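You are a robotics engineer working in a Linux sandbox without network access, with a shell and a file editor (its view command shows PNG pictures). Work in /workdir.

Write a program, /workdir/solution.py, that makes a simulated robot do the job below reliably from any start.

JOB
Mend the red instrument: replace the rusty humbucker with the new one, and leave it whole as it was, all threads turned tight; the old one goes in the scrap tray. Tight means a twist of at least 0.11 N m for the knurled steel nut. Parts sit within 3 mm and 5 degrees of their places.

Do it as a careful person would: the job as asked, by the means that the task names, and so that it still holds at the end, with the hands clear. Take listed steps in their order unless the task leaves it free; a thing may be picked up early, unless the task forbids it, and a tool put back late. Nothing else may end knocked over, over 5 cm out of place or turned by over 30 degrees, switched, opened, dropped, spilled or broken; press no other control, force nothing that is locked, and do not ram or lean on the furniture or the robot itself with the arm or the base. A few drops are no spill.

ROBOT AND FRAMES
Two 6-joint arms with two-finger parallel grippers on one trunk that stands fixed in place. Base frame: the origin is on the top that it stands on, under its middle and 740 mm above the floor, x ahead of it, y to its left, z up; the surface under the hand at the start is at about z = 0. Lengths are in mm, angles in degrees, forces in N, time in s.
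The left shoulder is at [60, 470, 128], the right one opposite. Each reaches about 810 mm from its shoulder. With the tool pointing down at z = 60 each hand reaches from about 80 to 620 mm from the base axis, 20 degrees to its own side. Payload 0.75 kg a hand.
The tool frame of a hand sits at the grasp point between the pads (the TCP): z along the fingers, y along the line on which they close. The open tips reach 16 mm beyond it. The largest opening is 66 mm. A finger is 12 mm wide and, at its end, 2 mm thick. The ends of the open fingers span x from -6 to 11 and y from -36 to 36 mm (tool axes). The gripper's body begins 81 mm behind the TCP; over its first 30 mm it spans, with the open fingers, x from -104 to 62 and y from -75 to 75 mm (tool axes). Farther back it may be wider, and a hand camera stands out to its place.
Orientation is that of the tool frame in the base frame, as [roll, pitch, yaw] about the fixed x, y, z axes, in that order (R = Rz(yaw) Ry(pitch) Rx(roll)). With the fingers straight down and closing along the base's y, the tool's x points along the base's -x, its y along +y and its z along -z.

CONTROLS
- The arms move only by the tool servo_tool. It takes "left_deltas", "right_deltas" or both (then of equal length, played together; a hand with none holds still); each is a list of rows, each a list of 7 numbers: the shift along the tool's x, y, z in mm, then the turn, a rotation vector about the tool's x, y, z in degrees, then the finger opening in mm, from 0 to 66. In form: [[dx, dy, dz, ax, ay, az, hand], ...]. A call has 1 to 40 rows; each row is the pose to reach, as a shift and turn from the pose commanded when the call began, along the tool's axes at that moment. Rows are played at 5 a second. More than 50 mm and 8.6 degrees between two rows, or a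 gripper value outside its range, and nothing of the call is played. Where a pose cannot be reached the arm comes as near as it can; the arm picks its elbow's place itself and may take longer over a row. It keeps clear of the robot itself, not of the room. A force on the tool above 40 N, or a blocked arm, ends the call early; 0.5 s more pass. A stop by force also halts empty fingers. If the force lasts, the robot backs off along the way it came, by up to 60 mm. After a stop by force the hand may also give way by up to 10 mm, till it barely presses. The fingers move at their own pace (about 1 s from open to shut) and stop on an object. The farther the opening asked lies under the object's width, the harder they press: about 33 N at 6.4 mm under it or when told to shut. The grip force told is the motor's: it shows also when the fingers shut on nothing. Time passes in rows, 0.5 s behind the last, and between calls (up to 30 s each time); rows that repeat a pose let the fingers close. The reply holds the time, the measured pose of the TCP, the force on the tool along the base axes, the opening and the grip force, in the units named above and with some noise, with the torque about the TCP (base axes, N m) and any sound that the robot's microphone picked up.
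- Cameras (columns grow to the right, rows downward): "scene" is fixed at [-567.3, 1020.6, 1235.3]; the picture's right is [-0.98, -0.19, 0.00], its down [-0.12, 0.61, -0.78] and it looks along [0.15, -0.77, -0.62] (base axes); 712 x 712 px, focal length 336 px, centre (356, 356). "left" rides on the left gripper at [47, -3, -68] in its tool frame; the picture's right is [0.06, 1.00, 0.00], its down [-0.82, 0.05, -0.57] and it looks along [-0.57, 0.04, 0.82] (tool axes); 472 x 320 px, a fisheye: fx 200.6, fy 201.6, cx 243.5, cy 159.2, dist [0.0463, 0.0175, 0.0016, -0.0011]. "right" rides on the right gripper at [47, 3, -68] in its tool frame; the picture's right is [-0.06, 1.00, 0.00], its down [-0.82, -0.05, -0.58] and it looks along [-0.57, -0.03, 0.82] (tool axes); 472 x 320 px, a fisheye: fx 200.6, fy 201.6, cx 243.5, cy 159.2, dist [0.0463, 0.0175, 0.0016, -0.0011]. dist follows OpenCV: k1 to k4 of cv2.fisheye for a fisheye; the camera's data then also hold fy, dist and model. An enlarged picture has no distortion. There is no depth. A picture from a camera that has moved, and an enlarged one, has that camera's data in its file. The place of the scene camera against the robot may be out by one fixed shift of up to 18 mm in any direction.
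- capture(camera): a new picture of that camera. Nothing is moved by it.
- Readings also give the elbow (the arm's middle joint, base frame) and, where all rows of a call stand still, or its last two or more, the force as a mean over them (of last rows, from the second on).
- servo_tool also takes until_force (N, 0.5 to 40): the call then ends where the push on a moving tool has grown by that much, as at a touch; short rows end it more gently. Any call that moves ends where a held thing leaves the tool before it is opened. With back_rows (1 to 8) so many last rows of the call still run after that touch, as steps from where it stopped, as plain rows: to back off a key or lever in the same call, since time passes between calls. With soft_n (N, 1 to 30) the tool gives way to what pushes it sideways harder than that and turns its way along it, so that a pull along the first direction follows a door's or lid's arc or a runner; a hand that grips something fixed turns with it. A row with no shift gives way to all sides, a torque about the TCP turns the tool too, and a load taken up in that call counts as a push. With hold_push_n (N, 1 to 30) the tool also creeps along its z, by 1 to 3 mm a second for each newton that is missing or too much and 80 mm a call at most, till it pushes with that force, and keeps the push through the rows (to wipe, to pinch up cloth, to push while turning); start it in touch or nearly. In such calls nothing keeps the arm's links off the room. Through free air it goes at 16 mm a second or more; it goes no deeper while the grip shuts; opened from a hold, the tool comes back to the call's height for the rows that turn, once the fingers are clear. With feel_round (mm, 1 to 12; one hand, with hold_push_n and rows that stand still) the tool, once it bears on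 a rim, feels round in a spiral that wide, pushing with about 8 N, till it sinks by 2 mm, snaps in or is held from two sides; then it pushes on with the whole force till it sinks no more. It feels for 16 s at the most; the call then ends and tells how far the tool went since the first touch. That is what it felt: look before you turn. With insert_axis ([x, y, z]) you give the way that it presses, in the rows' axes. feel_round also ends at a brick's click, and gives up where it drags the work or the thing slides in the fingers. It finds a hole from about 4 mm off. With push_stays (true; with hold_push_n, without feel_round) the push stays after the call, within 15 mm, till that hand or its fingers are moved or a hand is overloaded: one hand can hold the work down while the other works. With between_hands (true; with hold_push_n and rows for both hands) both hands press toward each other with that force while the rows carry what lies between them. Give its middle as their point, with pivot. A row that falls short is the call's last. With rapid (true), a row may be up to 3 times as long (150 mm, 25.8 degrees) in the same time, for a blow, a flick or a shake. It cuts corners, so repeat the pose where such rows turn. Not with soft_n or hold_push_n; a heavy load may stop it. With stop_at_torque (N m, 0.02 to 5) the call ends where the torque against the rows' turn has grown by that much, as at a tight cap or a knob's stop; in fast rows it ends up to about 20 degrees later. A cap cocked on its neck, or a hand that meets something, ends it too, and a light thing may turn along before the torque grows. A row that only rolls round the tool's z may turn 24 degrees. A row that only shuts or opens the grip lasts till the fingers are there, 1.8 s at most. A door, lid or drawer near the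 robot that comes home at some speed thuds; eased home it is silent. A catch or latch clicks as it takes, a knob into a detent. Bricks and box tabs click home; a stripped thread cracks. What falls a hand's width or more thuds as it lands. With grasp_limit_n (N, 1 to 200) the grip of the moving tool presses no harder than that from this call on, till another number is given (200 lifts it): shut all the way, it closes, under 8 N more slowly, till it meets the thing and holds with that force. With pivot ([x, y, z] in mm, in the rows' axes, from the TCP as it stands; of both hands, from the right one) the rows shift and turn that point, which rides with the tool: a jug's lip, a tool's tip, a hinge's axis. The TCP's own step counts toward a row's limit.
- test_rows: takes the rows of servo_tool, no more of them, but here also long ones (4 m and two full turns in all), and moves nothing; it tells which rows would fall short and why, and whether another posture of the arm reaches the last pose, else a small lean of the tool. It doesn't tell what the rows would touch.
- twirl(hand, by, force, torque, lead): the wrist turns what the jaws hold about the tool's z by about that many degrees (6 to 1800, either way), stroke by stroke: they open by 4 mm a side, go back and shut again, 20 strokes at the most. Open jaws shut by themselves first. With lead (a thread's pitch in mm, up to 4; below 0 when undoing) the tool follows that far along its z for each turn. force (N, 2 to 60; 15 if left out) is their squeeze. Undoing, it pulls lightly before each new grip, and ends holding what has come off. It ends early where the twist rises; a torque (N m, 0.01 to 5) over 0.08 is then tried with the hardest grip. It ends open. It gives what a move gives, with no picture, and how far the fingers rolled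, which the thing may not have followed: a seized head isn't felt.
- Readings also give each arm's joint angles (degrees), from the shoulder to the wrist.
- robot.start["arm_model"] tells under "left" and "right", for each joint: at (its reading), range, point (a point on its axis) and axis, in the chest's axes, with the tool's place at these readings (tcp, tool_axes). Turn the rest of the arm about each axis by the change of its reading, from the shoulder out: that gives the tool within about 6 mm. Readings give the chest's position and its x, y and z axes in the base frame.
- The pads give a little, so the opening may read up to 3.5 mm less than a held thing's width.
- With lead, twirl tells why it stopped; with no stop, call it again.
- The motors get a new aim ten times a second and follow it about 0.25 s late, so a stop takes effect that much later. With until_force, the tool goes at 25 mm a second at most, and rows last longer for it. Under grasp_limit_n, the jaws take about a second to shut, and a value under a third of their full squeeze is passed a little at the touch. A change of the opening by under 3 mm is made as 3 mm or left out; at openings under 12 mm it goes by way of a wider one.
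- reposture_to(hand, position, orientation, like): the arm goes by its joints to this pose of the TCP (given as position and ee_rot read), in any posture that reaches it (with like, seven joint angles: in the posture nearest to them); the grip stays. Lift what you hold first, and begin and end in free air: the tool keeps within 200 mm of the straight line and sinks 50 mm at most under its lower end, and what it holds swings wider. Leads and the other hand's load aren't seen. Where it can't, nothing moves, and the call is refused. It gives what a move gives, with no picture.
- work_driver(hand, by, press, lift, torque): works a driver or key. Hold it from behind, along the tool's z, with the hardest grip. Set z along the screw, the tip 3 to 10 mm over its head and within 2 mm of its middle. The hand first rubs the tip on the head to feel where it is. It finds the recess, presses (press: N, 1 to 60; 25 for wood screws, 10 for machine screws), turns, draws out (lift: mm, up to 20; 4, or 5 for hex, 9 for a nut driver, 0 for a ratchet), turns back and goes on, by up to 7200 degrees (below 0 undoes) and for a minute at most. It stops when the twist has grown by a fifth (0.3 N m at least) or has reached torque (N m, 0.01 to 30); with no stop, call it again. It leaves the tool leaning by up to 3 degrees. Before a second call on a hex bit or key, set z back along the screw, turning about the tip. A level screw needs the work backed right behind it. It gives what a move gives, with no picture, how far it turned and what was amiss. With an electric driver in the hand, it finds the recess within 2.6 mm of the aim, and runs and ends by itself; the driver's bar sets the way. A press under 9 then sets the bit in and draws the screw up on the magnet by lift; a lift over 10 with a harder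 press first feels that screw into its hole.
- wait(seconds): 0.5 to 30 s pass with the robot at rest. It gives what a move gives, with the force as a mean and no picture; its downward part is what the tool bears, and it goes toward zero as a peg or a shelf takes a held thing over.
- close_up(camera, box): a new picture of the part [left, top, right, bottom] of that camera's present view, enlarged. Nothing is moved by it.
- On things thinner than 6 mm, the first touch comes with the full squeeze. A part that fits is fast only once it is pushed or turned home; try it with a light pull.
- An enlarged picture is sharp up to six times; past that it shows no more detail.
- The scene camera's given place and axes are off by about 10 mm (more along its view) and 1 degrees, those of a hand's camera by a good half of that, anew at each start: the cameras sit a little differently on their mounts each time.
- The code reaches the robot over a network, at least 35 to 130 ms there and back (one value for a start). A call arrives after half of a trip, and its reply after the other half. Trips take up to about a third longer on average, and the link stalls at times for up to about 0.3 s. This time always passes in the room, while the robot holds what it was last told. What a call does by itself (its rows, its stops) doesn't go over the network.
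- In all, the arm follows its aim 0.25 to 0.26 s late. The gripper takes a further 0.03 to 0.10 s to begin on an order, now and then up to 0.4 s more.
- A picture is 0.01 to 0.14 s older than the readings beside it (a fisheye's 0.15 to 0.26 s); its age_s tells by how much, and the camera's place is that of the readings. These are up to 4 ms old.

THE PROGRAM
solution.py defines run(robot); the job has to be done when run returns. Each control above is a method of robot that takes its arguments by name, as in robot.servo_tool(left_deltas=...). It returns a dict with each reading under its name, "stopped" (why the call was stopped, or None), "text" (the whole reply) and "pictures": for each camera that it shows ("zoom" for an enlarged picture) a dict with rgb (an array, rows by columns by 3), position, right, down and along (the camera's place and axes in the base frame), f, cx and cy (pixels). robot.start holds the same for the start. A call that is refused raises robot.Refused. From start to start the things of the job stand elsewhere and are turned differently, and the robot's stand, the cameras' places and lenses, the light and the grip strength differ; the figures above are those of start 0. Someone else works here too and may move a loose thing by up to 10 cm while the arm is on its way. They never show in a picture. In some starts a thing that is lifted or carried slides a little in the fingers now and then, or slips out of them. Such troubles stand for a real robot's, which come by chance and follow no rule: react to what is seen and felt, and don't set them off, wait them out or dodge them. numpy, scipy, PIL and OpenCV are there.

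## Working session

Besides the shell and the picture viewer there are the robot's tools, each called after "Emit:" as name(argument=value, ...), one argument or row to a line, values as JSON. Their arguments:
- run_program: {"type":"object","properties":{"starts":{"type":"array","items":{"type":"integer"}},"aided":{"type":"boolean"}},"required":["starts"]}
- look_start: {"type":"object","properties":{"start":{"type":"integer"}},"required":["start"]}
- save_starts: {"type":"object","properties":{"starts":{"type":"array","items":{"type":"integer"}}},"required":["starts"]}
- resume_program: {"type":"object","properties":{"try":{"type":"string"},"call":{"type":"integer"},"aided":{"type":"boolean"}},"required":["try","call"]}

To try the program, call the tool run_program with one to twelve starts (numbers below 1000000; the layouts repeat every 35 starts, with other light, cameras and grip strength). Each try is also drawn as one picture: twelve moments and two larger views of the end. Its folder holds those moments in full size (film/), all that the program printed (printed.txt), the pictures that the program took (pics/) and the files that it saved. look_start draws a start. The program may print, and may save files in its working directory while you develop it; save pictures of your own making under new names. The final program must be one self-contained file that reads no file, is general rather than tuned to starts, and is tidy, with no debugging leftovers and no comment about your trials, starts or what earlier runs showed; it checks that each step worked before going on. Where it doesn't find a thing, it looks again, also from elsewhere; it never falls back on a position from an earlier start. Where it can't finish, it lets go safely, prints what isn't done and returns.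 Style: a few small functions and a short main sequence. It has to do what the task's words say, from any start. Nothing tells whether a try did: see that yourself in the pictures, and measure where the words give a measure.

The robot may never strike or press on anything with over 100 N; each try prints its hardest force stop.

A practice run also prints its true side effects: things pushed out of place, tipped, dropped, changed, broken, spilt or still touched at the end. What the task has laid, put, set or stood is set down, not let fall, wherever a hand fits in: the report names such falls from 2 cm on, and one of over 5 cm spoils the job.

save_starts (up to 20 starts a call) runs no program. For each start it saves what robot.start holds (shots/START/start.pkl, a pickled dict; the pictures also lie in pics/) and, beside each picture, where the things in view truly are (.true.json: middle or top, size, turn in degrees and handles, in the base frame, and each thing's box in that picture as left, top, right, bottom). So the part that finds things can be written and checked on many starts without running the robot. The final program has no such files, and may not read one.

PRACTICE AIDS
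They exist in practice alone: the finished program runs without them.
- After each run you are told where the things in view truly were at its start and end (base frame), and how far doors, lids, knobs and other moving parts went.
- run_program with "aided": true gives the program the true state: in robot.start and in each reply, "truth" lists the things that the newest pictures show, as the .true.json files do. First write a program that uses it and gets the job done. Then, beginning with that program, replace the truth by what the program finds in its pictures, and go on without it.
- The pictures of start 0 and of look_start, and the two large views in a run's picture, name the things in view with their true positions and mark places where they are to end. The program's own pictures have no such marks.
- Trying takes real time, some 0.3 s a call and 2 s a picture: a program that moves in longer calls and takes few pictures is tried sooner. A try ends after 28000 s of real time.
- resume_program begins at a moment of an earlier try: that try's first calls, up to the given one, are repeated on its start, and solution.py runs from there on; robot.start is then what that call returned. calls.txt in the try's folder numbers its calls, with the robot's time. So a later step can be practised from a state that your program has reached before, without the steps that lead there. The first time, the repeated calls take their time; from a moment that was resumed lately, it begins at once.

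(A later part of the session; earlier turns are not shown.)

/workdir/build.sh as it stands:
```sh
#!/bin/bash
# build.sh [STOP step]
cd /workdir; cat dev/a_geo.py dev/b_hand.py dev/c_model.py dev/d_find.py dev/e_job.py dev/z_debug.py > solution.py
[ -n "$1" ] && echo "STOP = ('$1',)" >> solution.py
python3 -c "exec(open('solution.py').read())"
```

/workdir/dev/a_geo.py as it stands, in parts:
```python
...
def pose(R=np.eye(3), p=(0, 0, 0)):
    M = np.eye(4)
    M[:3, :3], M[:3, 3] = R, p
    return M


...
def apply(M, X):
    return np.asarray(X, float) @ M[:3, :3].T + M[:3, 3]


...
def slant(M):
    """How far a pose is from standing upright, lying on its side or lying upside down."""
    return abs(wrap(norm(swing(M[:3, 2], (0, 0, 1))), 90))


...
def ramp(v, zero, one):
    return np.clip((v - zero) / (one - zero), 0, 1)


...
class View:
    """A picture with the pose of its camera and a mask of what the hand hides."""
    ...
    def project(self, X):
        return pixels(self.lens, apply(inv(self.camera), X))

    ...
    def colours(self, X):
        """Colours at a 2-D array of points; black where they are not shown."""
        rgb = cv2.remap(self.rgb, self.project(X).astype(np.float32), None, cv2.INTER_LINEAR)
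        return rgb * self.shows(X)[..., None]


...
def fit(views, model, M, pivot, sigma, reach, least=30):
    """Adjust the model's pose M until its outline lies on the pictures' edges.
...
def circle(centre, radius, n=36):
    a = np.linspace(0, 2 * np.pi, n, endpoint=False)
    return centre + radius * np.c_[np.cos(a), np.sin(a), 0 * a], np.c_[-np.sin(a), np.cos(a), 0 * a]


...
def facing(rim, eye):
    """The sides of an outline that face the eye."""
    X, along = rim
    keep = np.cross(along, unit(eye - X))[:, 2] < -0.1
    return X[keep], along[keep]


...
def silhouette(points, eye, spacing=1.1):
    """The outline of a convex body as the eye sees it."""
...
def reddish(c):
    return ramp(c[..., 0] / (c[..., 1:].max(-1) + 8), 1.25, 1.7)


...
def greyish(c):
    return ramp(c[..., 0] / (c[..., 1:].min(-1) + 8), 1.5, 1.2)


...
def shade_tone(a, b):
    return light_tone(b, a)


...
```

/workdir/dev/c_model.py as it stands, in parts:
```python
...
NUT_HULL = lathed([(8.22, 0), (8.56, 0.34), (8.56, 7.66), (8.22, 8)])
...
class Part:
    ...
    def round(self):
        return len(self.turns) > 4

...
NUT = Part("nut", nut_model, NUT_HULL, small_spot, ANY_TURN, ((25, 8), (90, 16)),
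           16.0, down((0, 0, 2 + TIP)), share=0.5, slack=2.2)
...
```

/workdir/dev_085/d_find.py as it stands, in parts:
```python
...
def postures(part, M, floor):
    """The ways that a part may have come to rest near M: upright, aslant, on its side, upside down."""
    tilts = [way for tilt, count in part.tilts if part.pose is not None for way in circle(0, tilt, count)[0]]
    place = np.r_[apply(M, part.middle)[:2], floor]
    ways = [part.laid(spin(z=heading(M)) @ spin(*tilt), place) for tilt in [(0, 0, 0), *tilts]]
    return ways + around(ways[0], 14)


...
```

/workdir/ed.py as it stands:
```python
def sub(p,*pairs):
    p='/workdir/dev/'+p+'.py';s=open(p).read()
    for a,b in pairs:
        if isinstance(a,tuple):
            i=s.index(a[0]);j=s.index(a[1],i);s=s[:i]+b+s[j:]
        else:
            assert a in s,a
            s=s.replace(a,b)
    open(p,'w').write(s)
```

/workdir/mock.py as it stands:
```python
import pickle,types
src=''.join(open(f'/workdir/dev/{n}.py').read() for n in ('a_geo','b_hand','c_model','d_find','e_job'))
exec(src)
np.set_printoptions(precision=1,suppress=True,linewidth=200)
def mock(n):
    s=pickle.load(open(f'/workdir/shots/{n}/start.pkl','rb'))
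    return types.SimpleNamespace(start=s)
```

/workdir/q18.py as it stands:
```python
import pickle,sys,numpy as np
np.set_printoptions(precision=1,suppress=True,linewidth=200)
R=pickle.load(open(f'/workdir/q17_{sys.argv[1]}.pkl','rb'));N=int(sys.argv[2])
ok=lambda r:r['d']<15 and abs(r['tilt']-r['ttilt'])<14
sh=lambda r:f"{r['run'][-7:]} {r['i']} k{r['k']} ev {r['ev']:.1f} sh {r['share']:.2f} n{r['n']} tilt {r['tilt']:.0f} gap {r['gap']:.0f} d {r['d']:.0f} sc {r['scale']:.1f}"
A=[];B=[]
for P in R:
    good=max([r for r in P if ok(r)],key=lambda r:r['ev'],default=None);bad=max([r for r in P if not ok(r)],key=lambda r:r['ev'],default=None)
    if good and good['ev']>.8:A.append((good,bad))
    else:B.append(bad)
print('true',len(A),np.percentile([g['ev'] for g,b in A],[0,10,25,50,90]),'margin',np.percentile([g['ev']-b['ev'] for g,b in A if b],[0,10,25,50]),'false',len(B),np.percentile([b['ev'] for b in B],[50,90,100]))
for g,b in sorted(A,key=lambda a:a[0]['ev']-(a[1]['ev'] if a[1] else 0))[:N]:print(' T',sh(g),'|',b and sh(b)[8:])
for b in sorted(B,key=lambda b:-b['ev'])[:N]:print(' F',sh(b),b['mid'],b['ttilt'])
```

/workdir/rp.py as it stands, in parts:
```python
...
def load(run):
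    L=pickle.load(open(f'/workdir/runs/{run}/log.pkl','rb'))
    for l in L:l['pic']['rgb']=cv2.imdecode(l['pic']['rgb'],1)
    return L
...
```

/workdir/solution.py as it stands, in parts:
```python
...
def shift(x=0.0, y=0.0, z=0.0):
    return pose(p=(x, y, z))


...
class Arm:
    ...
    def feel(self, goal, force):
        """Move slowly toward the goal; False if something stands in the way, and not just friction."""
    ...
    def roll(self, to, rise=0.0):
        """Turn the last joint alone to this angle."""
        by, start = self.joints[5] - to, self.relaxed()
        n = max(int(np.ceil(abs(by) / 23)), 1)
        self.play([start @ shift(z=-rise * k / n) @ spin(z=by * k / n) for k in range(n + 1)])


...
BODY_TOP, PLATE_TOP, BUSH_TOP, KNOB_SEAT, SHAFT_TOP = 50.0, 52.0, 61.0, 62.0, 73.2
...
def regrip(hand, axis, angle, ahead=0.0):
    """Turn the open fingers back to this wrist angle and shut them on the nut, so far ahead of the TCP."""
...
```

```bash
cd /workdir && export OMP_NUM_THREADS=1 && cat > q38.py <<'E'
exec(open('/workdir/rp.py').read().split("if __name__")[0])
J=[k for k in pickle.load(open('q35.pkl','rb')) if not k['run'].startswith('088')]
def things(l):
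    T=l['truth'] or [];return T['things'] if isinstance(T,dict) else T
run='088_start216'
L=pickle.load(open(f'/workdir/runs/{run}/log.pkl','rb'));G=None;K=[]
for i,l in enumerate(L):
    for f in l['fits']:
        if f['name'] in('closed_model','open_model') and l['tag']!='find':G=f['M0']
    if len(l['fits'])>9 and l['fits'][0]['name']=='nut_model' and l['fits'][0]['sigma'][0]==8:
        f=l['fits'][0];b=max(l['fits'],key=lambda f:f['ev'])
        T=[dict(centre=np.array([278,-114,54.]),tilt=0)]
        d=norm(T[0]['centre'][:2]-f['pivot'][:2])
        if d<25:
            print(i,l['tag'],round(d,1),round(b['ev'],2),round(b['share'],2),b['M'][:3,3].round(0))
            K.append(dict(run=run,i=i,G=G,pic=l['pic'],f={k:f[k] for k in('camera','hidden','M0')},T=T,d=d,ev=b['ev'],side=False))
pickle.dump(J+K[:8],open('q35.pkl','wb'));print(len(J),len(K))
E
python3 q38.py; cat rp.py; cat dev/b_hand.py
```

```text
92 undo2 2.8 1.36 0.59 [ 282. -123.   56.]
106 undo2 2.0 0.81 0.53 [ 277. -118.   57.]
132 undo2 10.8 -0.0 0.0 [ 278. -128.   50.]
144 undo2 2.0 0.81 0.53 [ 279. -117.   56.]
157 undo2 2.0 0.81 0.53 [ 278. -117.   56.]
101 5
"""replay logged fits with the present models: rp.py RUN NAME"""
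import sys
exec(open('/workdir/mock.py').read())
np.set_printoptions(precision=2)
def load(run):
    L=pickle.load(open(f'/workdir/runs/{run}/log.pkl','rb'))
    for l in L:l['pic']['rgb']=cv2.imdecode(l['pic']['rgb'],1)
    return L
def groups(L,name):
    G={}
    for i,l in enumerate(L):
        for f in l['fits']:
            if f['name']==name:
                v=View(l['pic'],f['camera']);v.hidden=np.unpackbits(f['hidden'])[:v.hidden.size].reshape(v.hidden.shape);v.gap=l['gap'];v.id=i;v.log=l
                G.setdefault((f['M0'].tobytes(),f['M'].tobytes(),f['reach']),(f,[]))[1].append(v)
    return list(G.values())
def dd(M,f):
    d=M@inv(f['M0']);return np.r_[apply(d,f['pivot'])-f['pivot'],rotvec(d)]
def resid(views,model,M,k):
    """median signed offset in mm-ish px of the k-th edge group"""
    J,pl,w=measure(views,lambda e,v:[model(e,v)[k]],M,M[:3,3],3)
    ok=w[:,0]>.2
    if ok.sum()<4:return (0,np.nan)
    return int(ok.sum()),round(float(np.median(pl[ok,0]/norm(J[ok,:2],axis=1))),2)
if __name__=='__main__':
    L=load(sys.argv[1]);model=globals()[sys.argv[2]]
    for f,vs in groups(L,sys.argv[2]):
        M,sh=fit(vs,model,f['M0'],f['pivot'],f['sigma'],f['reach'])
        print([v.id for v in vs],vs[0].log['pose'][:3,3].round(),f"{f['share']:.2f}",dd(f['M'],f),f'| {sh:.2f}',dd(M,f)-dd(f['M'],f),*[resid(vs,model,M,int(k)) for k in sys.argv[3:]])

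# ---------------------------------------------------------------- the hands

TIP = 16.0                                          # fingertips beyond the TCP
CLEAR = 120.0                                       # the fingertips' height for travel
FINGER = np.array([[11.74, 10.53, -4], [7.7, 1.47, 16.6], [7.84, -0.06, 16],
                   [-1.97, -0.12, 15.9], [-9.25, 1.9, -4]])   # as the hand's camera sees it
KNUCKLE = box((-30, 17), (6, 80), (-38,))
FRICTION = np.array([0.11, 0.78, 0.42, 0.15, 0.22, 0.17])     # how far it holds each joint back
JOINTS = [0, 1, 3, 4, 5, 6]
SURE = 3.2                                          # so much evidence does not come by chance


def both_sides(points, gap):
    points = points + (0, gap / 2, 0)
    return points, (points * (1, -1, 1))[::-1]


def fingers_model(eye, view):
    return [(*polyline(line, 0.8, closed=False, trim=0.6), dark_tone) for line in both_sides(FINGER, view.gap)]


def hand_shape(gap):
    """Points on the fingers' flanks, the gripper's body and the camera, in the tool frame."""
    flank = [box((-2 - 0.37 * h, 7.8 + 0.19 * h), (0, 2 + 0.44 * h), (TIP - h,)) for h in range(0, 80, 4)]
    body = box(np.linspace(-104, 62, 7), np.linspace(-75, 75, 7), (-81, -111, -141))
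    camera = box((55,), (-15, 15), (-62,))
    return np.concatenate([*both_sides(np.concatenate(flank), gap), body, camera])


class Arm:
    """One arm, with the sag and friction of its joints allowed for."""

    part = held = None                                         # what it holds, and where in the tool frame

    def __init__(self, robot, side):
        self.robot, self.side, self.team = robot, side, [self]
        start = robot.start
        arm = start["arm_model"][side]
        chest = pose(np.array(start["chest axes"]).T, start["chest position"])
        self.tool = chest @ pose(Rotation.from_matrix(np.array(arm["tool_axes"]).T).as_matrix(), arm["tcp"])
        axes = unit(np.array(arm["axis"])[JOINTS]) @ chest[:3, :3].T
        self.sense = np.r_[np.ones(5), -np.sign(axes[5] @ self.tool[:3, 2])]    # both wrists undo as they count up
        self.axes, self.rest = axes * self.sense[:, None], np.array(arm["at"])[JOINTS] * self.sense
        self.limits = np.array(arm["range"])[JOINTS]
        self.pivots = apply(chest, arm["point"])[JOINTS]
        self.note(start)
        self.error = np.zeros(6)                               # true pose minus reading
        self.doubt = 1.0                                       # about that: 0 just after a fix, 1 with none
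        self.aim, self.opening = self.read, 66.0               # as commanded last
        self.sag = np.array([0, -0.5, 0, 0, 0, 0.0])           # how far weight holds each joint back
        self.friction, self.tuned_at = FRICTION, np.full(6, np.inf)

    def note(self, reply):
        self.readings = {name.removeprefix(self.side + "_"): value for name, value in reply.items()}
        turn = Rotation.from_euler("xyz", self.readings["ee_rot"], degrees=True)
        self.read = pose(turn.as_matrix(), self.readings["position"])
        self.joints = np.array(self.readings["joint angles"])[JOINTS] * self.sense
        self.gap = self.readings["finger_gap"]

    def call(self, control, **arguments):
        reply = control(**arguments)
        for arm in self.team:
            arm.note(reply)
        return reply

    @property
    def pose(self):
        return moved(self.read, self.error)

    def reading_for(self, goal):
        return pose(spin(*-self.error[3:])[:3, :3] @ goal[:3, :3], goal[:3, 3] - self.error[:3])

    def forward(self, q):
        """Tool pose and Jacobian at the joint angles q."""
        M, axes, pivots = np.eye(4), [], []
        for axis, pivot, angle in zip(self.axes, self.pivots, q - self.rest):
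            axes.append(M[:3, :3] @ axis)
            pivots.append(apply(M, pivot))
            M = M @ nudge(np.r_[0, 0, 0, axis * angle], pivot)
        M = M @ self.tool
        return M, np.r_[np.radians(np.cross(axes, M[:3, 3] - pivots)).T, np.transpose(axes)]

    def solve(self, read, q=None, margin=0.0):
        """Joint angles that give this reading, or None where it is out of reach."""
        q = np.array(self.joints if q is None else q, float)
        for _ in range(40):
            q[2] = max(q[2], 13)                               # a straight elbow could bend either way
            M, J = self.forward(q)
            step = np.linalg.lstsq(J, offset(M, read), rcond=1e-6)[0]
            q += step / max(1, abs(step).max() / 12)
            if abs(step).max() < 1e-3:
                q[5] = wrap(q[5])
                return q if ((q > self.limits[:, 0] + margin) & (q < self.limits[:, 1] - margin)).all() else None
        return None

    def rows(self, aims):
        return {f"{self.side}_deltas": [[*map(float, (*M[:3, 3], *rotvec(M), self.opening))]
                                        for M in inv(self.aim) @ np.array(aims)]}

    def can_reach(self, goal):
        """Whether the arm gets to the goal from above, clear of the robot's own body."""
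        way = [self.reading_for(M) for M in (shift(x=-8) @ raised(goal), goal @ shift(z=-60), goal @ shift(z=4))]
        return all(self.solve(M, margin=6) is not None for M in way) and self.can_play(way)

    def can_play(self, aims):
        return "every row is in reach" in self.robot.test_rows(**self.rows(aims))["text"]

    def play(self, aims, opening=None, **options):
        """Command these poses, one a row; returns the reply."""
        self.opening = self.opening if opening is None else opening
        before, way = self.read, offset(self.aim, aims[0])
        n = int(max(norm(way[:3]) / 40, norm(way[3:]) / 7)) + 1
        lead_in = [moved(self.aim, way * k / n) for k in range(1, n)]
        reply = self.call(self.robot.servo_tool, **self.rows(lead_in + aims), **options)
        self.aim, way = aims[-1], offset(before, self.read)
        self.doubt = min(1.0, self.doubt + norm(way[:3]) / 300 + norm(way[3:]) / 900)
        short = "out of reach" in reply["text"] and norm(offset(self.read, self.aim))
        if reply["stopped"] or short or "hold_push_n" in options:
            self.anchor()
        if self.part and self.gap < self.part.span(inv(self.held)) - 2.5:
            lost, self.part = self.part, None
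            lost.pose = self.pose @ self.held
            raise Lost(f"the {lost.name} slipped out of the fingers")
        if short > 15 and not reply["stopped"]:
            raise Blocked(f"the {self.side} hand fell short of its goal")
        if reply["stopped"] and not options:
            raise Blocked(f"the {self.side} hand met something on its way")
        return reply

    def strain(self):
        """The joint angles, and how far the command pulls at each joint beyond its weight."""
        q, aimed = self.solve(self.read), self.solve(self.aim)
        return (self.joints, np.zeros(6)) if q is None or aimed is None else (q, aimed - q - self.sag)

    def relaxed(self):
        """A command that holds the arm where it is, with no joint about to slip."""
        q, strain = self.strain()
        return self.forward(q + self.sag + strain.clip(-0.3 * self.friction, 0.3 * self.friction))[0]

    def anchor(self):
        """Command afresh the pose that leaves the arm where it is, free of strain."""
        self.aim = self.forward(self.strain()[0] + self.sag)[0]
        angles = Rotation.from_matrix(self.aim[:3, :3]).as_euler("xyz", degrees=True)
        try:
            self.call(self.robot.reposture_to, hand=self.side, position=self.aim[:3, 3].tolist(),
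                      orientation=angles.tolist(), like=self.readings["joint angles"])
        except self.robot.Refused:
            self.aim, self.tuned_at = self.read, np.full(6, np.inf)    # only a guess, until it is tuned again

    def tune(self):
        """In free air: swing each joint to and fro to learn its sag and friction in this posture."""
        self.anchor()
        q, sway, lags = self.strain()[0] + self.sag, (3 * FRICTION + 2) * (1, -1, 1, 1, 1, 1), []
        if not self.can_play([self.forward(q + sway)[0]]):
            return
        for steps in 2 * [(0.3, 0.6, 1, 1), (0.7, 0.4, 0, 0)]:
            self.play([self.forward(q + k * sway)[0] for k in steps])
            lags.append(self.strain()[1] + self.sag)
        felt = (np.mean(lags[::2], 0) - np.mean(lags[1::2], 0)) / 2 * np.sign(sway)
        self.friction = np.clip((FRICTION + 2 * felt) / 3, 0.8 * FRICTION, 1.6 * FRICTION)
        self.sag, self.tuned_at = np.mean(lags, 0), q

    def move(self, goal, opening=None, pace=30.0, insist=False, **options):
        """One straight move; False if it ended at a touch."""
        target, friction = self.reading_for(goal), self.friction
        way = offset(self.read, target)
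        (q0, strain), q1 = self.strain(), self.solve(target)
        near = self.solve(moved(target, -way * min(1, 8 / (norm(way) + 1e-9))), q1)
        if q1 is None or near is None:
            raise Blocked(f"the {self.side} hand cannot reach {goal[:3, 3].round()}")
        if abs(q1[5] - q0[5]) > 120:
            self.roll(q1[5])
            return self.move(goal, opening, pace, **options)
        sense = np.sign(q1 - near) * (abs(q1 - near) > friction / 4)
        lead = np.where(sense, sense * np.clip(sense * strain * insist, friction, 1.6 * friction),
                        strain.clip(-0.3 * friction, 0.3 * friction))
        end = self.forward(q1 + self.sag + lead)[0]
        first = moved(self.read, offset(target, end)) if norm(way[:3]) < 60 else self.aim
        way = offset(first, end)
        n = int(np.ceil(max(norm(way[:3]) / pace, norm(way[3:]) / 6, 1)))
        aims = [moved(first, way * min(k / n, 1)) for k in range(n + 2)]
        for k in range(0, len(aims), 34):
            if self.play(aims[k:k + 34], opening, **options)["stopped"]:
                return False
        if not options:
            q = self.strain()[0]
            self.sag += 0.3 * (sense * (q - q0) > 2 * friction) * np.clip(q1 - q, -friction, friction)
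        return True

    def feel(self, goal, force):
        """Move slowly toward the goal; False if something stands in the way, and not just friction."""
        stuck = 0
        for _ in range(6):
            before = self.pose
            if self.move(goal, pace=4, until_force=force + 4 * stuck):
                return True
            stuck = stuck + 1 if norm(offset(before, self.pose)[:3]) < 2 else 0
            if stuck == 2:
                break
        return False

    def reach(self, goal, within, point=(0, 0, TIP)):
        """Move gently to the goal, and then exactly."""
        def far():
            return norm(offset(self.pose, goal)[:3]) > 5
        if far() and not self.feel(goal, 14) and far():
            raise Blocked(f"the {self.side} hand met something on its way")
        self.home_in(goal, within, point)

    def home_in(self, goal, within, point):
        """Correct until a point of the tool lies within (sideways, height) of its goal, or bears on something."""
        for _ in range(12):
            miss = offset(self.pose @ shift(*point), goal @ shift(*point))
            level = norm(miss[3:]) < 1.2
            arrived = level and norm(miss[:2]) < within[0] and abs(miss[2]) < within[1]
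            if arrived or norm(self.readings["ft_force"]) > 20:
                return
            J = self.forward(self.joints)[1]
            J_point = J + np.r_[np.radians(np.cross(J[3:].T, self.pose[:3, :3] @ point)).T, 0 * J[3:]]
            across = abs(unit(J[:3, 0]) @ miss[:3])
            used = np.ones(6)
            if level and norm(miss) < 5:            # joints move in jerks: leave alone those that are right
                used[1] = abs(np.linalg.solve(J_point, miss)[1]) > 0.4
                if across < 0.5 * within[0]:
                    used[[0, 3, 5]] = 0
                elif norm(miss[:2]) ** 2 - across ** 2 < (0.5 * within[0]) ** 2 and abs(miss[2]) < within[1]:
                    used[[1, 2, 4]] = 0
            weights = np.array([1, 1, 1, 0.3, 0.3, 0.3])
            dq = np.linalg.lstsq(J_point * used * weights[:, None], miss * weights, rcond=1e-6)[0]
            self.move(moved(self.pose, J @ dq), pace=4, insist=True)

    def travel(self, goal, opening=None):
        """Go to a pose by way of the free air over everything on the bench."""
        if norm(offset(self.pose, goal) * (1, 1, 0, 1, 1, 1)) > 20:
            self.rise()
            self.move(raised(goal), opening)
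            if abs(self.joints - self.tuned_at)[1:3].max() > 30 and self.pose[0, 3] > 220:
                self.tune()
        self.move(goal, opening, pace=15)

    def rise(self):
        """Go straight up to the height for travel, or as far as the arm reaches."""
        for lift in np.arange(raised(self.pose)[2, 3] - self.pose[2, 3], 5, -8):
            if self.solve(self.reading_for(shift(z=lift) @ self.pose)) is not None:
                return self.move(shift(z=lift) @ self.pose, pace=15)

    def press(self, force, seconds=1.0, **options):
        """Bear down with this force."""
        return self.play([self.aim] * round(5 * seconds), hold_push_n=force, **options)

    def grip(self, opening):
        self.play([self.relaxed()] * 2, opening)
        return self.gap

    def roll(self, to, rise=0.0):
        """Turn the last joint alone to this angle."""
        by, start = self.joints[5] - to, self.relaxed()
        n = max(int(np.ceil(abs(by) / 23)), 1)
        self.play([start @ shift(z=-rise * k / n) @ spin(z=by * k / n) for k in range(n + 1)])


def raised(M):
    """The tool pose M, lifted to the height for travel."""
    return shift(z=max(0.0, CLEAR - apply(M, (0, 0, TIP))[2])) @ M


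class Hand(Arm):
    """An arm with its camera, by which it corrects its own pose and finds parts."""

    def __init__(self, robot, side):
        super().__init__(robot, side)
        self.lens = robot.start["pictures"][side]
        self.mount = inv(self.read) @ camera_pose(self.lens)   # the camera as the robot reports it
        self.eye = self.mount                                  # the camera as it really sits

    def picture(self, low, high, subject=None):
        """A sharp picture of this part of the view, with the fingers and their load masked."""
        pic = self.robot.close_up(camera=self.side, box=[int(v) for v in (*low, *high)])["pictures"]["zoom"]
        self.read = camera_pose(pic) @ inv(self.mount)
        view = View(pic, self.pose @ self.eye)
        view.gap = self.gap
        for finger in both_sides(np.r_[FINGER, KNUCKLE], self.gap):
            view.hide(apply(self.pose, finger))
        if self.part and self.part is not subject:
            view.hide(apply(self.pose @ self.held, self.part.hull))
        return view

    def look(self, points, margin, subject=None):
        uv = pixels(self.lens, apply(inv(self.pose @ self.eye), points))
        size = np.array(self.lens["rgb"].shape[1::-1])
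        middle = np.clip((uv.min(0) + uv.max(0)) / 2, 50, size - 50)
        half = np.minimum(np.minimum(middle, size - middle), np.clip(np.ptp(uv, axis=0).max() / 2 + margin, 30, 130))
        return self.picture(middle - half, middle + half, subject)

    def look_around(self):
        return [self.picture((left, 10), (left + 230, 240)) for left in (20, 225)]

    def calibrate(self):
        """Find how the camera really sits, from the fingers at two openings."""
        views = []
        for opening in (24.0, 66.0):
            self.grip(opening)
            views.append(self.look(apply(self.pose, np.concatenate(both_sides(FINGER, self.gap))), 30))
            views[-1].camera = self.mount
            views[-1].hidden[:] = 0
        M, share, _ = fit(views, fingers_model, np.eye(4), self.mount[:3, 3], (6, 5, 6, 0.5, 0.5, 0.5), 80)
        if share > 0.7:
            self.eye = inv(M) @ self.mount
        return share > 0.7

    def fix(self, model, M, views=None):
        """Correct the hand's pose by pictures of a model that is known to stand at M."""
        views, tries = views or self.look_around(), []
        for doubt in sorted({min(self.doubt, 0.4), 1.0}):
            sigma = np.r_[[1 + 9 * doubt] * 3, [0.4 + 4 * doubt] * 3]
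            tries.append(fit(views, model, M, self.pose[:3, 3], sigma, 12 + 70 * doubt, least=110))
            if tries[-1].share > 0.88:
                break
        best = max(tries, key=lambda found: found.share)
        correction = M @ inv(best.pose)
        size = norm(offset(self.pose, correction @ self.pose))
        if best.share < 0.68 or best.evidence < 3 + size / 6:    # a large correction needs more proof
            return False
        self.error, self.doubt = offset(self.read, correction @ self.pose), 0.0
        for view in views:
            view.camera = correction @ view.camera
        return True

    def match(self, part, guesses, doubt, tilt):
        """Fit a part to one picture from each of these poses."""
        hull = np.concatenate([apply(M, part.hull) for M in guesses])
        distance = norm(hull.mean(0) - (self.pose @ self.eye)[:3, 3])
        view = self.look(hull, 8 + 400 * doubt / distance, part)
        sigma = (doubt, doubt, doubt, tilt, tilt, tilt if part.round else max(tilt, 1 + doubt))
        for M in guesses:
            yield part.fit(view, M, sigma, 12 + 3 * doubt * view.lens["f"] / distance)

    def see(self, part, M, doubt, tilt=3.0):
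        """The pose of a part that lies within about doubt mm of M, or None."""
        [first] = self.match(part, [M], doubt, tilt)
        if first.evidence < SURE and doubt > 7:
            for other in self.match(part, around(M, 2 * doubt), doubt, tilt):
                if other.evidence > SURE:
                    return other.pose
        return first.pose if first.share > part.share else None

    def holds_askew(self):
        return norm(swing(self.held[:3, 2], inv(self.part.grasp)[:3, 2])) > 8

    def see_held(self, watcher=None):
        """Find again how the held part sits in the fingers."""
        for doubt, tilt in ((2, 3), (6, 12), (10, 12))[:3 if watcher else 2]:
            seen = (watcher or self).see(self.part, self.pose @ self.held, doubt, tilt)
            if seen is not None:
                self.held = inv(self.pose) @ seen
                return True
        return False
```

```bash
cd /workdir && export OMP_NUM_THREADS=1 && cat > q39.py <<'E'
exec(open('/workdir/rp.py').read().split("if __name__")[0])
J=[k for k in pickle.load(open('q35.pkl','rb')) if k['run'].startswith('088')]
out=[]
def old_model(eye,view):
    face=(0,0,8*(eye[2]>4))
    return [(*silhouette(NUT_HULL, eye), shade_tone),(*circle(face, 5.0, 36), any_tone),(*facing(circle(face, 8.22, 48), eye), any_tone)]
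def any_model(eye,view):
    face=(0,0,8*(eye[2]>4))
    return [(*silhouette(NUT_HULL, eye), any_tone),(*circle(face, 5.0, 36), any_tone),(*facing(circle(face, 8.22, 48), eye), any_tone)]
for k in J[:2]:
    f=k['f'];rgb=cv2.imdecode(k['pic']['rgb'],1);v=View(dict(k['pic'],rgb=rgb),f['camera']);v.hidden=np.unpackbits(f['hidden'])[:v.hidden.size].reshape(v.hidden.shape)
    for model in (nut_model,old_model,any_model):
        part=replace(NUT,model=model,pose=np.eye(4))
        W=postures(part,f['M0'],50)
        ms=[part.fit(v,w,(8,8,8,10,10,10),12+24*v.lens['f']/norm(f['M0'][:3,3]-v.camera[:3,3])) for w in W]
        m=max(ms,key=lambda m:m.evidence);print(k['i'],model.__name__,m.share,m.count,m.evidence,m.pose[:3,3],slant(m.pose))
    im=rgb[...,::-1].copy();c=v.project(apply(m.pose,part.middle)).astype(int)
    im=cv2.resize(im[max(c[1]-60,0):c[1]+60,max(c[0]-60,0):c[0]+60],None,fx=4,fy=4,interpolation=cv2.INTER_CUBIC);im2=im.copy()
    for X,a,t in any_model(apply(inv(m.pose),v.camera[:3,3]),v):
        for p in v.project(apply(m.pose,X)):cv2.circle(im2,tuple(((p+.5-np.maximum(c-60,0))*4).astype(int).tolist()),1,(0,255,0),-1)
    out.append(np.hstack([im,im2]))
    X,a=silhouette(NUT_HULL*(.85,.85,1),apply(inv(m.pose),v.camera[:3,3]))
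    print(v.colours(apply(m.pose,X)[None])[0][::4].round())
cv2.imwrite('m.png',np.vstack([cv2.resize(o,(960,480)) for o in out]))
E
rm -f m.png; python3 q39.py
```

```text
92 nut_model 0.5876288659793815 97 1.3554871304533813 [ 282.15 -122.99   56.19] 7.5321727830355485
92 old_model 0.6513761467889908 109 2.1024286960604273 [ 277.82 -115.77   49.75] 1.579772324913577
92 any_model 0.981651376146789 109 5.550603322856572 [ 277.83 -115.85   49.8 ] 0.5405664929304095
[[51. 55. 56.]
 [50. 53. 54.]
 [53. 55. 57.]
 [51. 55. 56.]
 [50. 54. 55.]
 [47. 34. 31.]
 [33.  2.  3.]
 [27.  3.  3.]
 [31.  2.  2.]
 [42.  8.  8.]
 [53. 35. 36.]
 [52. 54. 56.]]
106 nut_model 0.5277777777777778 108 0.8082903768654761 [ 277.09 -117.82   56.74] 5.9776235907020805
106 old_model 0.6213592233009708 103 1.7391061759599766 [ 274.32 -109.96   56.94] 1.240929526129264
106 any_model 0.8715596330275229 109 4.401211780591191 [ 276.14 -115.42   50.98] 2.6510698604282794
[[55. 57. 59.]
 [52. 56. 58.]
 [59. 58. 60.]
 [57. 58. 59.]
 [55. 58. 61.]
 [35.  8.  8.]
 [33.  7.  7.]
 [26.  3.  3.]
 [25.  2.  1.]
 [29.  3.  4.]
 [36.  5.  6.]
 [53. 57. 61.]]
```

View /workdir/m.png

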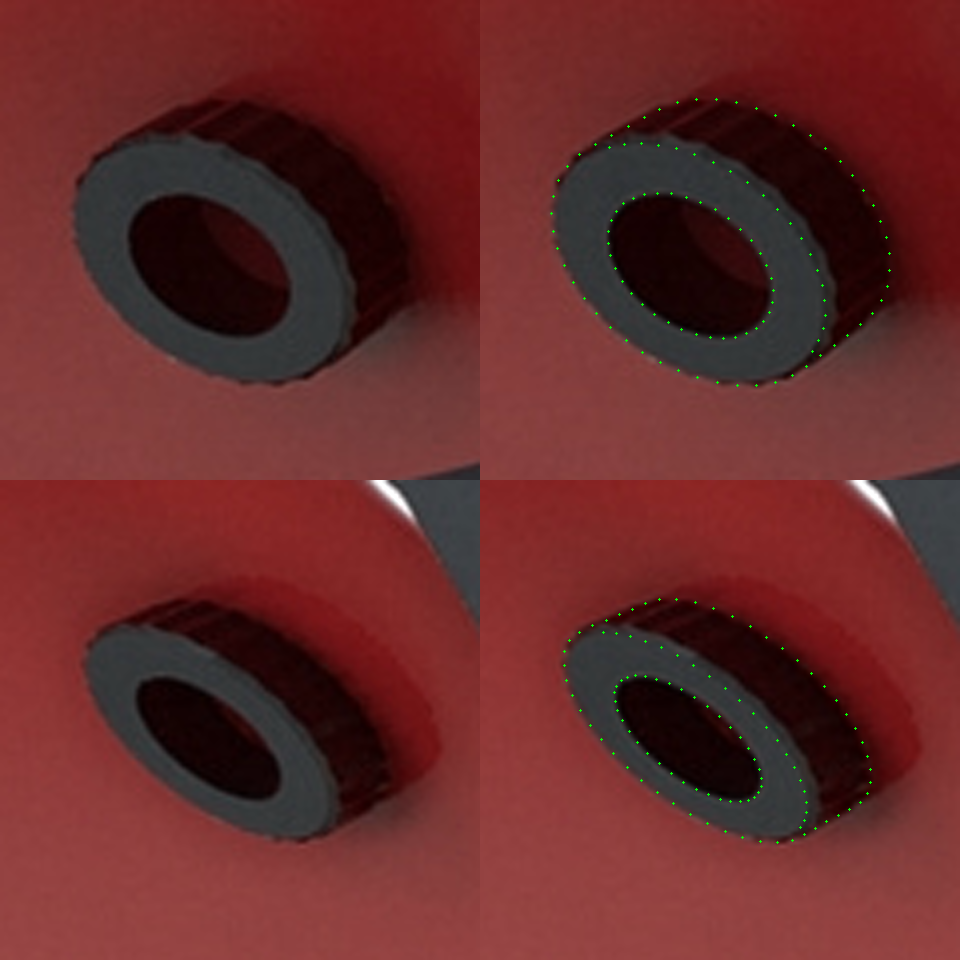

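```bash
cd /workdir && export OMP_NUM_THREADS=1 && time python3 q36.py "pass" && python3 q18.py nut 6 && python3 q36.py "
def on_red(a,b): return reddish(b)*ramp(a[...,0]/(b[...,0]+1),.7,.5)
def steel_tone(a,b): return np.maximum(greyish(a),on_red(a,b))
def dark_steel_tone(a,b): return np.maximum(greyish(a)*shade_tone(a,b),on_red(a,b))
" && python3 q18.py nut 6
```

```text
true 59 [0.8 1.7 3.8 4.4 5.4] margin [-0.5  1.2  1.9  2.8] false 47 [0.  1.4 2.4]
 T tart216 92 k8 ev 0.8 sh 0.53 n108 tilt 1 gap -1 d 3 sc 3.0 | 92 k18 ev 1.3 sh 0.59 n97 tilt 82 gap -2 d 6 sc 3.0
 T tart133 15 k4 ev 1.3 sh 0.59 n102 tilt 7 gap 4 d 5 sc 3.8 | 15 k7 ev 1.3 sh 0.63 n105 tilt 21 gap 4 d 5 sc 3.8
 T tart105 259 k1 ev 4.3 sh 0.87 n103 tilt 1 gap 1 d 6 sc 4.2 | 259 k7 ev 3.5 sh 0.87 n87 tilt 14 gap -3 d 7 sc 4.2
 T tart107 242 k28 ev 1.5 sh 0.60 n107 tilt 1 gap -1 d 10 sc 4.6 | 242 k10 ev 0.5 sh 0.55 n108 tilt 64 gap -4 d 9 sc 4.6
 T tart107 241 k5 ev 1.6 sh 0.60 n108 tilt 2 gap -2 d 10 sc 4.6 | 241 k11 ev 0.5 sh 0.55 n108 tilt 64 gap -3 d 9 sc 4.6
 T tart105 260 k1 ev 4.4 sh 0.88 n103 tilt 2 gap 1 d 6 sc 4.1 | 260 k106 ev 3.2 sh 0.85 n86 tilt 14 gap -2 d 7 sc 4.2
 F tart103 269 k21 ev 2.4 sh 0.69 n100 tilt 88 gap -1 d 66 sc 3.6 [246.8  69.8  58.2] 0
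 F tart107 221 k1 ev 1.9 sh 0.69 n100 tilt 39 gap -7 d 62 sc 0.9 [381.1  20.5  51.4] 0
 F tart107 210 k20 ev 1.8 sh 0.63 n100 tilt 88 gap 2 d 85 sc 1.8 [246.1  79.3  60.3] 0
 F tart103 268 k21 ev 1.7 sh 0.62 n99 tilt 89 gap -5 d 125 sc 2.2 [275.1  17.4  53.9] 0
 F tart103 270 k13 ev 1.6 sh 0.61 n99 tilt 87 gap -0 d 67 sc 3.7 [246.6  69.   58.6] 0
 F tart213 218 k1 ev 1.3 sh 0.63 n100 tilt 48 gap -7 d 112 sc 1.1 [381.9   6.4  51.3] 0
true 64 [1.3 3.6 4.1 4.6 5.4] margin [-0.   1.4  2.5  3.3] false 42 [0.  1.5 2.4]
 T tart133 15 k4 ev 1.3 sh 0.59 n102 tilt 7 gap 4 d 5 sc 3.8 | 15 k7 ev 1.3 sh 0.63 n105 tilt 21 gap 4 d 5 sc 3.8
 T tart105 259 k1 ev 4.3 sh 0.87 n103 tilt 1 gap 1 d 6 sc 4.2 | 259 k7 ev 3.5 sh 0.87 n87 tilt 14 gap -3 d 7 sc 4.2
 T tart105 260 k1 ev 4.4 sh 0.88 n103 tilt 2 gap 1 d 6 sc 4.1 | 260 k106 ev 3.2 sh 0.85 n86 tilt 14 gap -2 d 7 sc 4.2
 T tart105 237 k27 ev 4.4 sh 0.88 n104 tilt 1 gap 2 d 6 sc 4.2 | 237 k106 ev 3.2 sh 0.85 n86 tilt 15 gap -2 d 7 sc 4.2
 T tart105 236 k26 ev 4.3 sh 0.88 n104 tilt 2 gap 2 d 6 sc 4.2 | 236 k108 ev 3.0 sh 0.83 n87 tilt 19 gap -5 d 7 sc 4.2
 T tart106 144 k28 ev 4.9 sh 0.98 n86 tilt 1 gap 2 d 6 sc 4.6 | 144 k106 ev 3.5 sh 0.84 n103 tilt 14 gap -0 d 6 sc 4.6
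 F tart103 269 k21 ev 2.4 sh 0.69 n100 tilt 88 gap -1 d 66 sc 3.6 [246.8  69.8  58.2] 0
 F tart107 221 k1 ev 1.9 sh 0.69 n100 tilt 39 gap -7 d 62 sc 0.9 [381.1  20.5  51.4] 0
 F tart107 210 k20 ev 1.8 sh 0.63 n100 tilt 88 gap 2 d 85 sc 1.8 [246.1  79.3  60.3] 0
 F tart103 268 k21 ev 1.7 sh 0.62 n99 tilt 89 gap -5 d 125 sc 2.2 [275.1  17.4  53.9] 0
 F tart103 270 k13 ev 1.6 sh 0.61 n99 tilt 87 gap -0 d 67 sc 3.7 [246.6  69.   58.6] 0
 F tart213 218 k1 ev 1.2 sh 0.62 n100 tilt 48 gap -8 d 112 sc 1.1 [381.9   6.1  51.1] 0
real	1m50.002s
user	3m32.740s
sys	0m0.223s
```

```bash
cd /workdir && export OMP_NUM_THREADS=1 && cat > /tmp/e.py <<'E'
from ed import sub
sub('a_geo',('''def steel_tone(a, b):
    return greyish(a)


def dark_steel_tone(a, b):
    return greyish(a) * shade_tone(a, b)
''','''def mirrored_red_tone(a, b):
    return reddish(b) * ramp(a[..., 0] / (b[..., 0] + 1), 0.7, 0.5)


def steel_tone(a, b):
    return np.maximum(greyish(a), mirrored_red_tone(a, b))


def dark_steel_tone(a, b):
    return np.maximum(greyish(a) * shade_tone(a, b), mirrored_red_tone(a, b))
'''))
E
PYTHONPATH=. python3 /tmp/e.py; ./build.sh; rm -f m.png; python3 mont.py 064_start133 15 16; cat dev/z_debug.py; cat tdrop.py
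```

```text
# ---------------------------------------------------------------- DEV ONLY
import pickle, base64, types, copy
np.set_printoptions(precision=2, suppress=True, linewidth=200)
LOG, MOVES = [], []
_fit, _move, _look = fit, Arm.move, Hand.picture
def fit(views, model, M, pivot, sigma, reach, **k):
    out = _fit(views, model, M, pivot, sigma, reach, **k)
    d = out[0] @ inv(M); pv = np.asarray(pivot, float)
    if not QUIET[0] or out.evidence > 2.5: print(f'   fit {getattr(model, "__name__", "?")} #{[getattr(v, "id", -1) for v in views]} share {out[1]:.2f} ev {out.evidence:.1f} d', apply(d, pv) - pv, rotvec(d))
    for v in views:
        if hasattr(v, 'id') and v.id < len(LOG):
            LOG[v.id]['fits'].append(dict(name=getattr(model, '__name__', '?'), M0=M, M=out[0], share=out[1], ev=out.evidence, camera=v.camera, pivot=pv, sigma=sigma, reach=reach, hidden=LOG[v.id]['fits'][0]['hidden'] if LOG[v.id]['fits'] else np.packbits(v.hidden),
                                          edges=[] if QUIET[0] and out.evidence < 1.5 else [apply(out[0], e[0]).astype(np.float32) for e in model(apply(inv(out[0]), v.camera[:3, 3]), v)]))
    return out
def move(self, goal, *a, **k):
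    import sys
    out = _move(self, goal, *a, **k); m = offset(self.pose, goal)
    print(f'  {self.side[0]} {sys._getframe(1).f_code.co_name} {goal[:3, 3].round(1)} miss {m[:3].round(1)} {m[3:].round(1)} gap {self.gap} c{CALLS[0]}', TEXT[0])
    return out
TEXT, QUIET = [''], [0]
_search = Bench.search
def search(*a):
    QUIET[0] = 1
    try: return _search(*a)
    finally: QUIET[0] = 0
Bench.search = search
DROP, RNG, DROPS = [None, 0], [None], {}
def look(self, *a, **k):
    v = _look(self, *a, **k); v.id = len(LOG)
    LOG.append(dict(side=self.side, pic=dict(v.lens, rgb=cv2.imencode('.png' if not QUIET[0] else '.jpg', v.lens['rgb'], [cv2.IMWRITE_JPEG_QUALITY, 95, cv2.IMWRITE_JPEG_SAMPLING_FACTOR, cv2.IMWRITE_JPEG_SAMPLING_FACTOR_444])[1]), camera=v.camera, read=self.read, pose=self.pose, eye=self.eye, gap=self.gap, fits=[], tag=TAG[0], truth=LAST[0].get('truth'), joints=self.joints, call=CALLS[0]))
    return v
_rows = Arm.play
def rows(self, *a, **k):
    import sys
    who = sys._getframe(1).f_code.co_name
    if self.part and DROP[0] is not None and who == 'move' and set(k) <= {'opening'} and sys._getframe(3).f_code.co_name in ('travel', 'rise', 'take'):
        aims, here = a[0], self.aim
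        for n, M in enumerate(aims):
            DROP[0] -= norm(offset(here, M)[:3]); here = M
            if DROP[0] < 0:
                DROP[0] = None if not DROP[1] else RNG[0].uniform(20, 300); DROP[1] = max(DROP[1] - 1, 0)
                rr = self.rows(aims[:n + 1]); key = list(rr)[0]
                if norm(rr[key][0][:3]) > 45: DROP[0] = 0; break
                for r in rr[key][max(n - 1, 0):]: r[6] = min(self.gap + 6, 66)
                self.call(self.robot.servo_tool, **rr); self.aim = aims[n]
                print('DROPPED', self.part.name, 'at', self.pose[:3, 3].round(), 'c', CALLS[0])
                _rows(self, [self.aim] * 2) if self.gap > self.part.width + 4 else 0; return _rows(self, [self.aim] * 2, 0)
    out = _rows(self, *a, **k); TEXT[0] = extra(out)[:150]
    MOVES.append(dict(side=self.side, aim=self.aim, read=self.read, q=self.solve(self.read), qa=self.solve(self.aim), F=out[self.side + '_ft_force'], T=out[self.side + '_wrist_torque'], by=who, tag=TAG[0], text=extra(out)))
    if who not in ('move', 'tune'):
        print(f'  {self.side[0]} {who} at {self.pose[:3, 3].round(1)} j6 {self.joints[5]} F {out[self.side + "_ft_force"]} Tz {out[self.side + "_wrist_torque"][2]} gap {self.gap} c{CALLS[0]}', TEXT[0])
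    return out
Arm.move, Hand.picture, Arm.play = move, look, rows
def traced(owner, name, show=lambda a, out: ''):
    f = getattr(owner, name) if owner else globals()[name]
    def g(*a, **k):
        out = f(*a, **k); print(f' > {name}', show(a, out)); return out
    setattr(owner, name, g) if owner else globals().__setitem__(name, g)
def brief(M): return None if M is None else np.r_[M[:3, 3], heading(M), norm(swing(M[:3, 2], (0, 0, 1)))].round(1)
traced(Arm, 'tune', lambda a, o: f'{a[0].side} sag {a[0].sag} friction {a[0].friction}')
traced(Hand, 'fix', lambda a, o: f'{o} {a[0].error}')
traced(Bench, 'search', lambda a, o: f'{a[2].name} {brief(a[2].pose)} mid {apply(a[2].pose, a[2].middle).round()} true {truth({"nut": "knurled steel nut", "knob": "dome knob"}.get(a[2].name, a[2].name), a[2].pose[:3, 3])}')
traced(Bench, 'free_spot', lambda a, o: brief(o))
traced(Bench, 'choose_grasp', lambda a, o: f'{a[2].name} {brief(a[2].pose)} {o and offset(a[2].grasp, o[0])} {o and o[1]}')
traced(Bench, 'check_seated', lambda a, o: f'{a[2].name} {offset(a[2].seat, a[2].pose)}')
traced(Hand, 'see_held', lambda a, o: f'{o} {offset(inv(a[0].part.grasp), a[0].held)}')
traced(None, "notice_bore")
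traced(None, 'screw_down', lambda a, o: f'{o:.3f}')
TAG, CALLS, LAST, CHECK = [''], [0], [{}], {}
def tag(t): TAG[0] = t; print('==', t, 'call', CALLS[0])
def extra(reply):
    return ' | '.join(l for l in reply['text'].split('\n') if not l.startswith(("stops so far", 'left_', 'right_', 'chest', 'time_s', 'left joints', 'right joints')))
def truth(name, near=None):
    T = LAST[0].get('truth') or []; T = T['things'] if isinstance(T, dict) else T
    T = [t for t in T if t['name'] == name and 'centre' in t]
    if near is not None: T = sorted(T, key=lambda t: norm(np.array(t['centre'][:2]) - near[:2]))[:1]
    return [(t['centre'], t['yaw'], t['tilt'], t['foot_top_z']) for t in T]
class Spy:
    def __init__(s, robot): s.__dict__['r'] = robot
    def __getattr__(s, n):
        f = getattr(s.r, n)
        if n in ('start', 'Refused'): return f
        def g(**k):
            CALLS[0] += 1
            if CALLS[0] > LIMIT: raise RuntimeError('call limit')
            LAST[0] = f(**k)
            return LAST[0]
        return g
class P(pickle.Pickler):
    def persistent_id(s, o):
        if isinstance(o, Spy): return 'robot'
        if isinstance(o, np.ndarray) and o.ndim == 3 and o.shape[2] == 3 and o.shape[0] > 100: return ('im',) + o.shape
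        if isinstance(o, type) and globals().get(o.__name__) is o: return ('g', o.__name__)
        if isinstance(o, types.FunctionType) and globals().get(o.__name__) is o: return ('g', o.__name__)
def freeze(o):
    import io; b = io.BytesIO(); P(b).dump(o); return b.getvalue()
def thaw(b, robot):
    import io
    class U(pickle.Unpickler):
        def persistent_load(s, p):
            return robot if p == 'robot' else globals()[p[1]] if p[0] == 'g' else np.zeros(p[1:], np.uint8)
    return U(io.BytesIO(b)).load()
RESUME, STOP, SEED, LIMIT, RESYNC = None, (), 0, 2600, 0
def steps():
    names = 'cameras find supplies pull0 pull1 undo0 undo1 undo2 lift scrap new refit nut0 nut1 nut2 knob0 knob1 clear'.split()
    return [(n, *s[1:]) for n, s in zip(names, STEPS)]
def t_new(bench):
    hand = bench.right; rest(bench.left)
    spot = bench.free_spot(hand, bench.new, NEW.grasp)
    def deliver():
        hand.travel(shift(z=39) @ bench.new.seat @ inv(hand.held)); bench.set_down(hand, spot)
    bench.handle(hand, bench.new, deliver)
def run(robot):
    robot = Spy(robot)
    try:
        if RESUME:
            name, CALLS[0], blob = RESUME
            job = thaw(base64.b64decode(blob), robot)
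            job.barred = getattr(job, 'barred', covered([]))
            if RESYNC:
                CALLS[0] = RESYNC
                for hand in job.hands: hand.note(robot.start)
                for hand in job.hands: hand.anchor(); hand.opening = hand.gap
            todo = steps()[[s[0] for s in steps()].index(name):]
        else:
            job, todo = Bench(robot), steps()
        for name, step, *args in todo:
            tag(name)
            CHECK[name] = (CALLS[0], freeze(job))
            if name in STOP: break
            if RNG[0] is None: RNG[0] = np.random.default_rng(int(abs(robot.start['pictures']['left']['rgb'].sum() if 'left' in robot.start.get('pictures', {}) else CALLS[0])) + SEED)
            DROP[:] = [None, 0]
            if name in DROPS and RNG[0].uniform() < DROPS[name][0]: DROP[:] = [RNG[0].uniform(*DROPS[name][1:3]), DROPS[name][3]]
            carry_out(job, step, *args)
        print('FINISHED')
    except Failed as e:
        import traceback; print('FAILED', TAG[0], e, '||', extra({'text': '', **LAST[0]})[:300], [f.name for f in traceback.extract_tb(e.__traceback__)])
    except Exception:
        import traceback; print('FAILED CRASH', TAG[0], traceback.format_exc())
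    finally:
        pickle.dump(LOG, open('log.pkl', 'wb'))
        pickle.dump(MOVES, open('moves.pkl', 'wb'))
        pickle.dump(CHECK, open('check.pkl', 'wb'))
        print('. ' * 5 + '\n' * 3000)

def t_drop(bench, kind, k, n, seed):
    rng = np.random.default_rng(seed)
    part = getattr(bench, kind)[k]; hand = bench.hand_for(part)
    name = {"nuts": "knurled steel nut", "knobs": "dome knob"}[kind]
    def held():
        hand.rise()
        if hand.holds_askew(): raise Blocked('askew')
        hand.see_held()
        print('HELD at call', CALLS[0], truth(name, hand.pose[:3, 3]))
    for i in range(n):
        carry_out(bench, lambda b: b.handle(b.hand_for(part), part, held))
        place = down((rng.uniform(190, 260), rng.uniform(170, 230), rng.uniform(80, 130)), rng.uniform(-60, 60)) @ spin(y=rng.uniform(-30, 30))
        hand.travel(place)
        try: hand.grip(40)
        except Lost: pass
        part.pose = hand.pose @ hand.held; hand.part = None
        hand.robot.wait(seconds=1); hand.grip(66)
        bench.search(hand, part)
        print('DROPPED at call', CALLS[0])
    carry_out(bench, lambda b: b.handle(b.hand_for(part), part, held))
_steps = steps
def steps():
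    return [(s[0], t_drop, *TD[1:]) if s[0] == TD[0] else s for s in _steps()]
```

View /workdir/m.png

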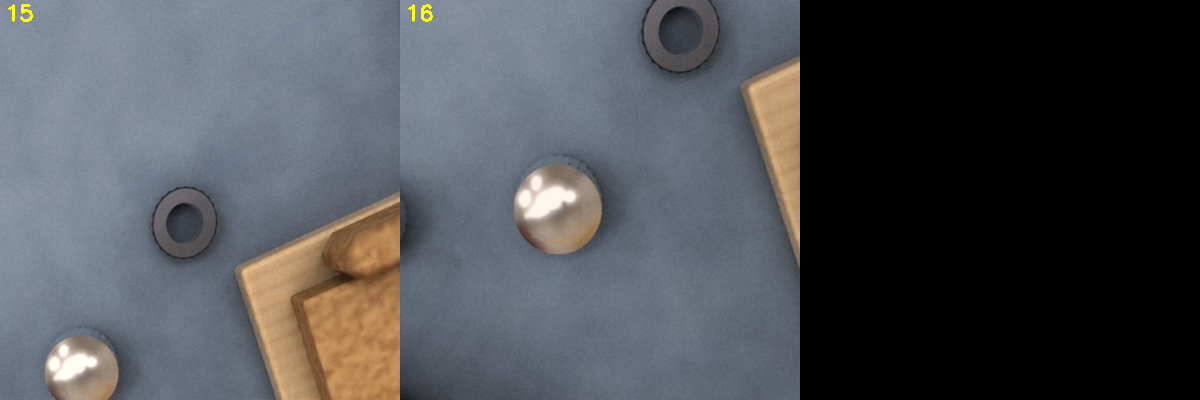

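```bash
cd /workdir && export OMP_NUM_THREADS=1 && cat > /tmp/e.py <<'E'
from ed import sub
sub('e_job',('''        home = hand.joints[5]
        for stroke in range(12):
            hand.part = None
            regrip(hand, nut.seat[:2, 3], -165)
            hand.roll(165, rise=0.9)
            hand.part, hand.held = nut, inv(nut.grasp)
            if stroke > 5 and hand.feel(shift(z=9) @ hand.pose, 12):
''','''        home, loose = hand.joints[5], nut.pose[2, 3] > PLATE_TOP + 3     # then it may be off its thread already
        for stroke in range(12):
            hand.part = None
            regrip(hand, nut.seat[:2, 3], -165)
            if stroke or not loose:
                hand.roll(165, rise=0.9)
            hand.part, hand.held = nut, inv(nut.grasp)
            if (loose or stroke > 5) and hand.feel(shift(z=9) @ hand.pose, 12):
'''))
E
PYTHONPATH=. python3 /tmp/e.py; ./build.sh lift; cat >> solution.py <<'E'
DROPS = dict(undo0=(1,5,45,0), undo1=(1,5,45,0), undo2=(1,5,230,0))
LIMIT = 1500
E
tail -5 solution.py; (time python3 q37.py "
def steel_old(a,b): return greyish(a)
def old(eye, view):
    face=(0,0,8*(eye[2]>4))
    return [(*silhouette(NUT_HULL, eye), shade_tone),(*circle(face, 5.0, 36), any_tone),(*facing(circle(face, 8.22, 48), eye), any_tone)]
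") 2>&1 | tail -22
```

```text
        pickle.dump(CHECK, open('check.pkl', 'wb'))
        print('. ' * 5 + '\n' * 3000)
STOP = ('lift',)
DROPS = dict(undo0=(1,5,45,0), undo1=(1,5,45,0), undo2=(1,5,230,0))
LIMIT = 1500
59 2078 old [0.56 0.67 0.75 0.89] new [0.56 0.67 0.75 0.9 ]
('083_start188', 140, 'nut0') 1.0 0.83
('083_start188', 139, 'nut0') 0.75 0.69
('072_start171', 150, 'nut1') 0.93 0.92
('072_start170', 63, 'undo1') 0.93 0.92
('066_start153', 157, 'nut2') 0.94 0.93
('067_start166', 189, 'nut2') 0.95 0.94
('072_start175', 187, 'nut2') 0.92 0.91
('072_start177', 121, 'nut0') 0.9 0.88
('066_start152', 109, 'nut0') 0.56 0.56
('066_start152', 128, 'nut1') 0.57 0.57
('066_start152', 146, 'nut2') 0.6 0.6
('067_start156', 149, 'nut1') 0.61 0.61
('086_start219', 109, 'nut0') 0.61 0.61
('086_start220', 209, 'nut1') 0.62 0.62
('083_start181', 133, 'nut1') 0.64 0.64
('066_start152', 144, 'nut1') 0.65 0.65

real	0m12.236s
user	0m19.081s
sys	0m2.703s
```

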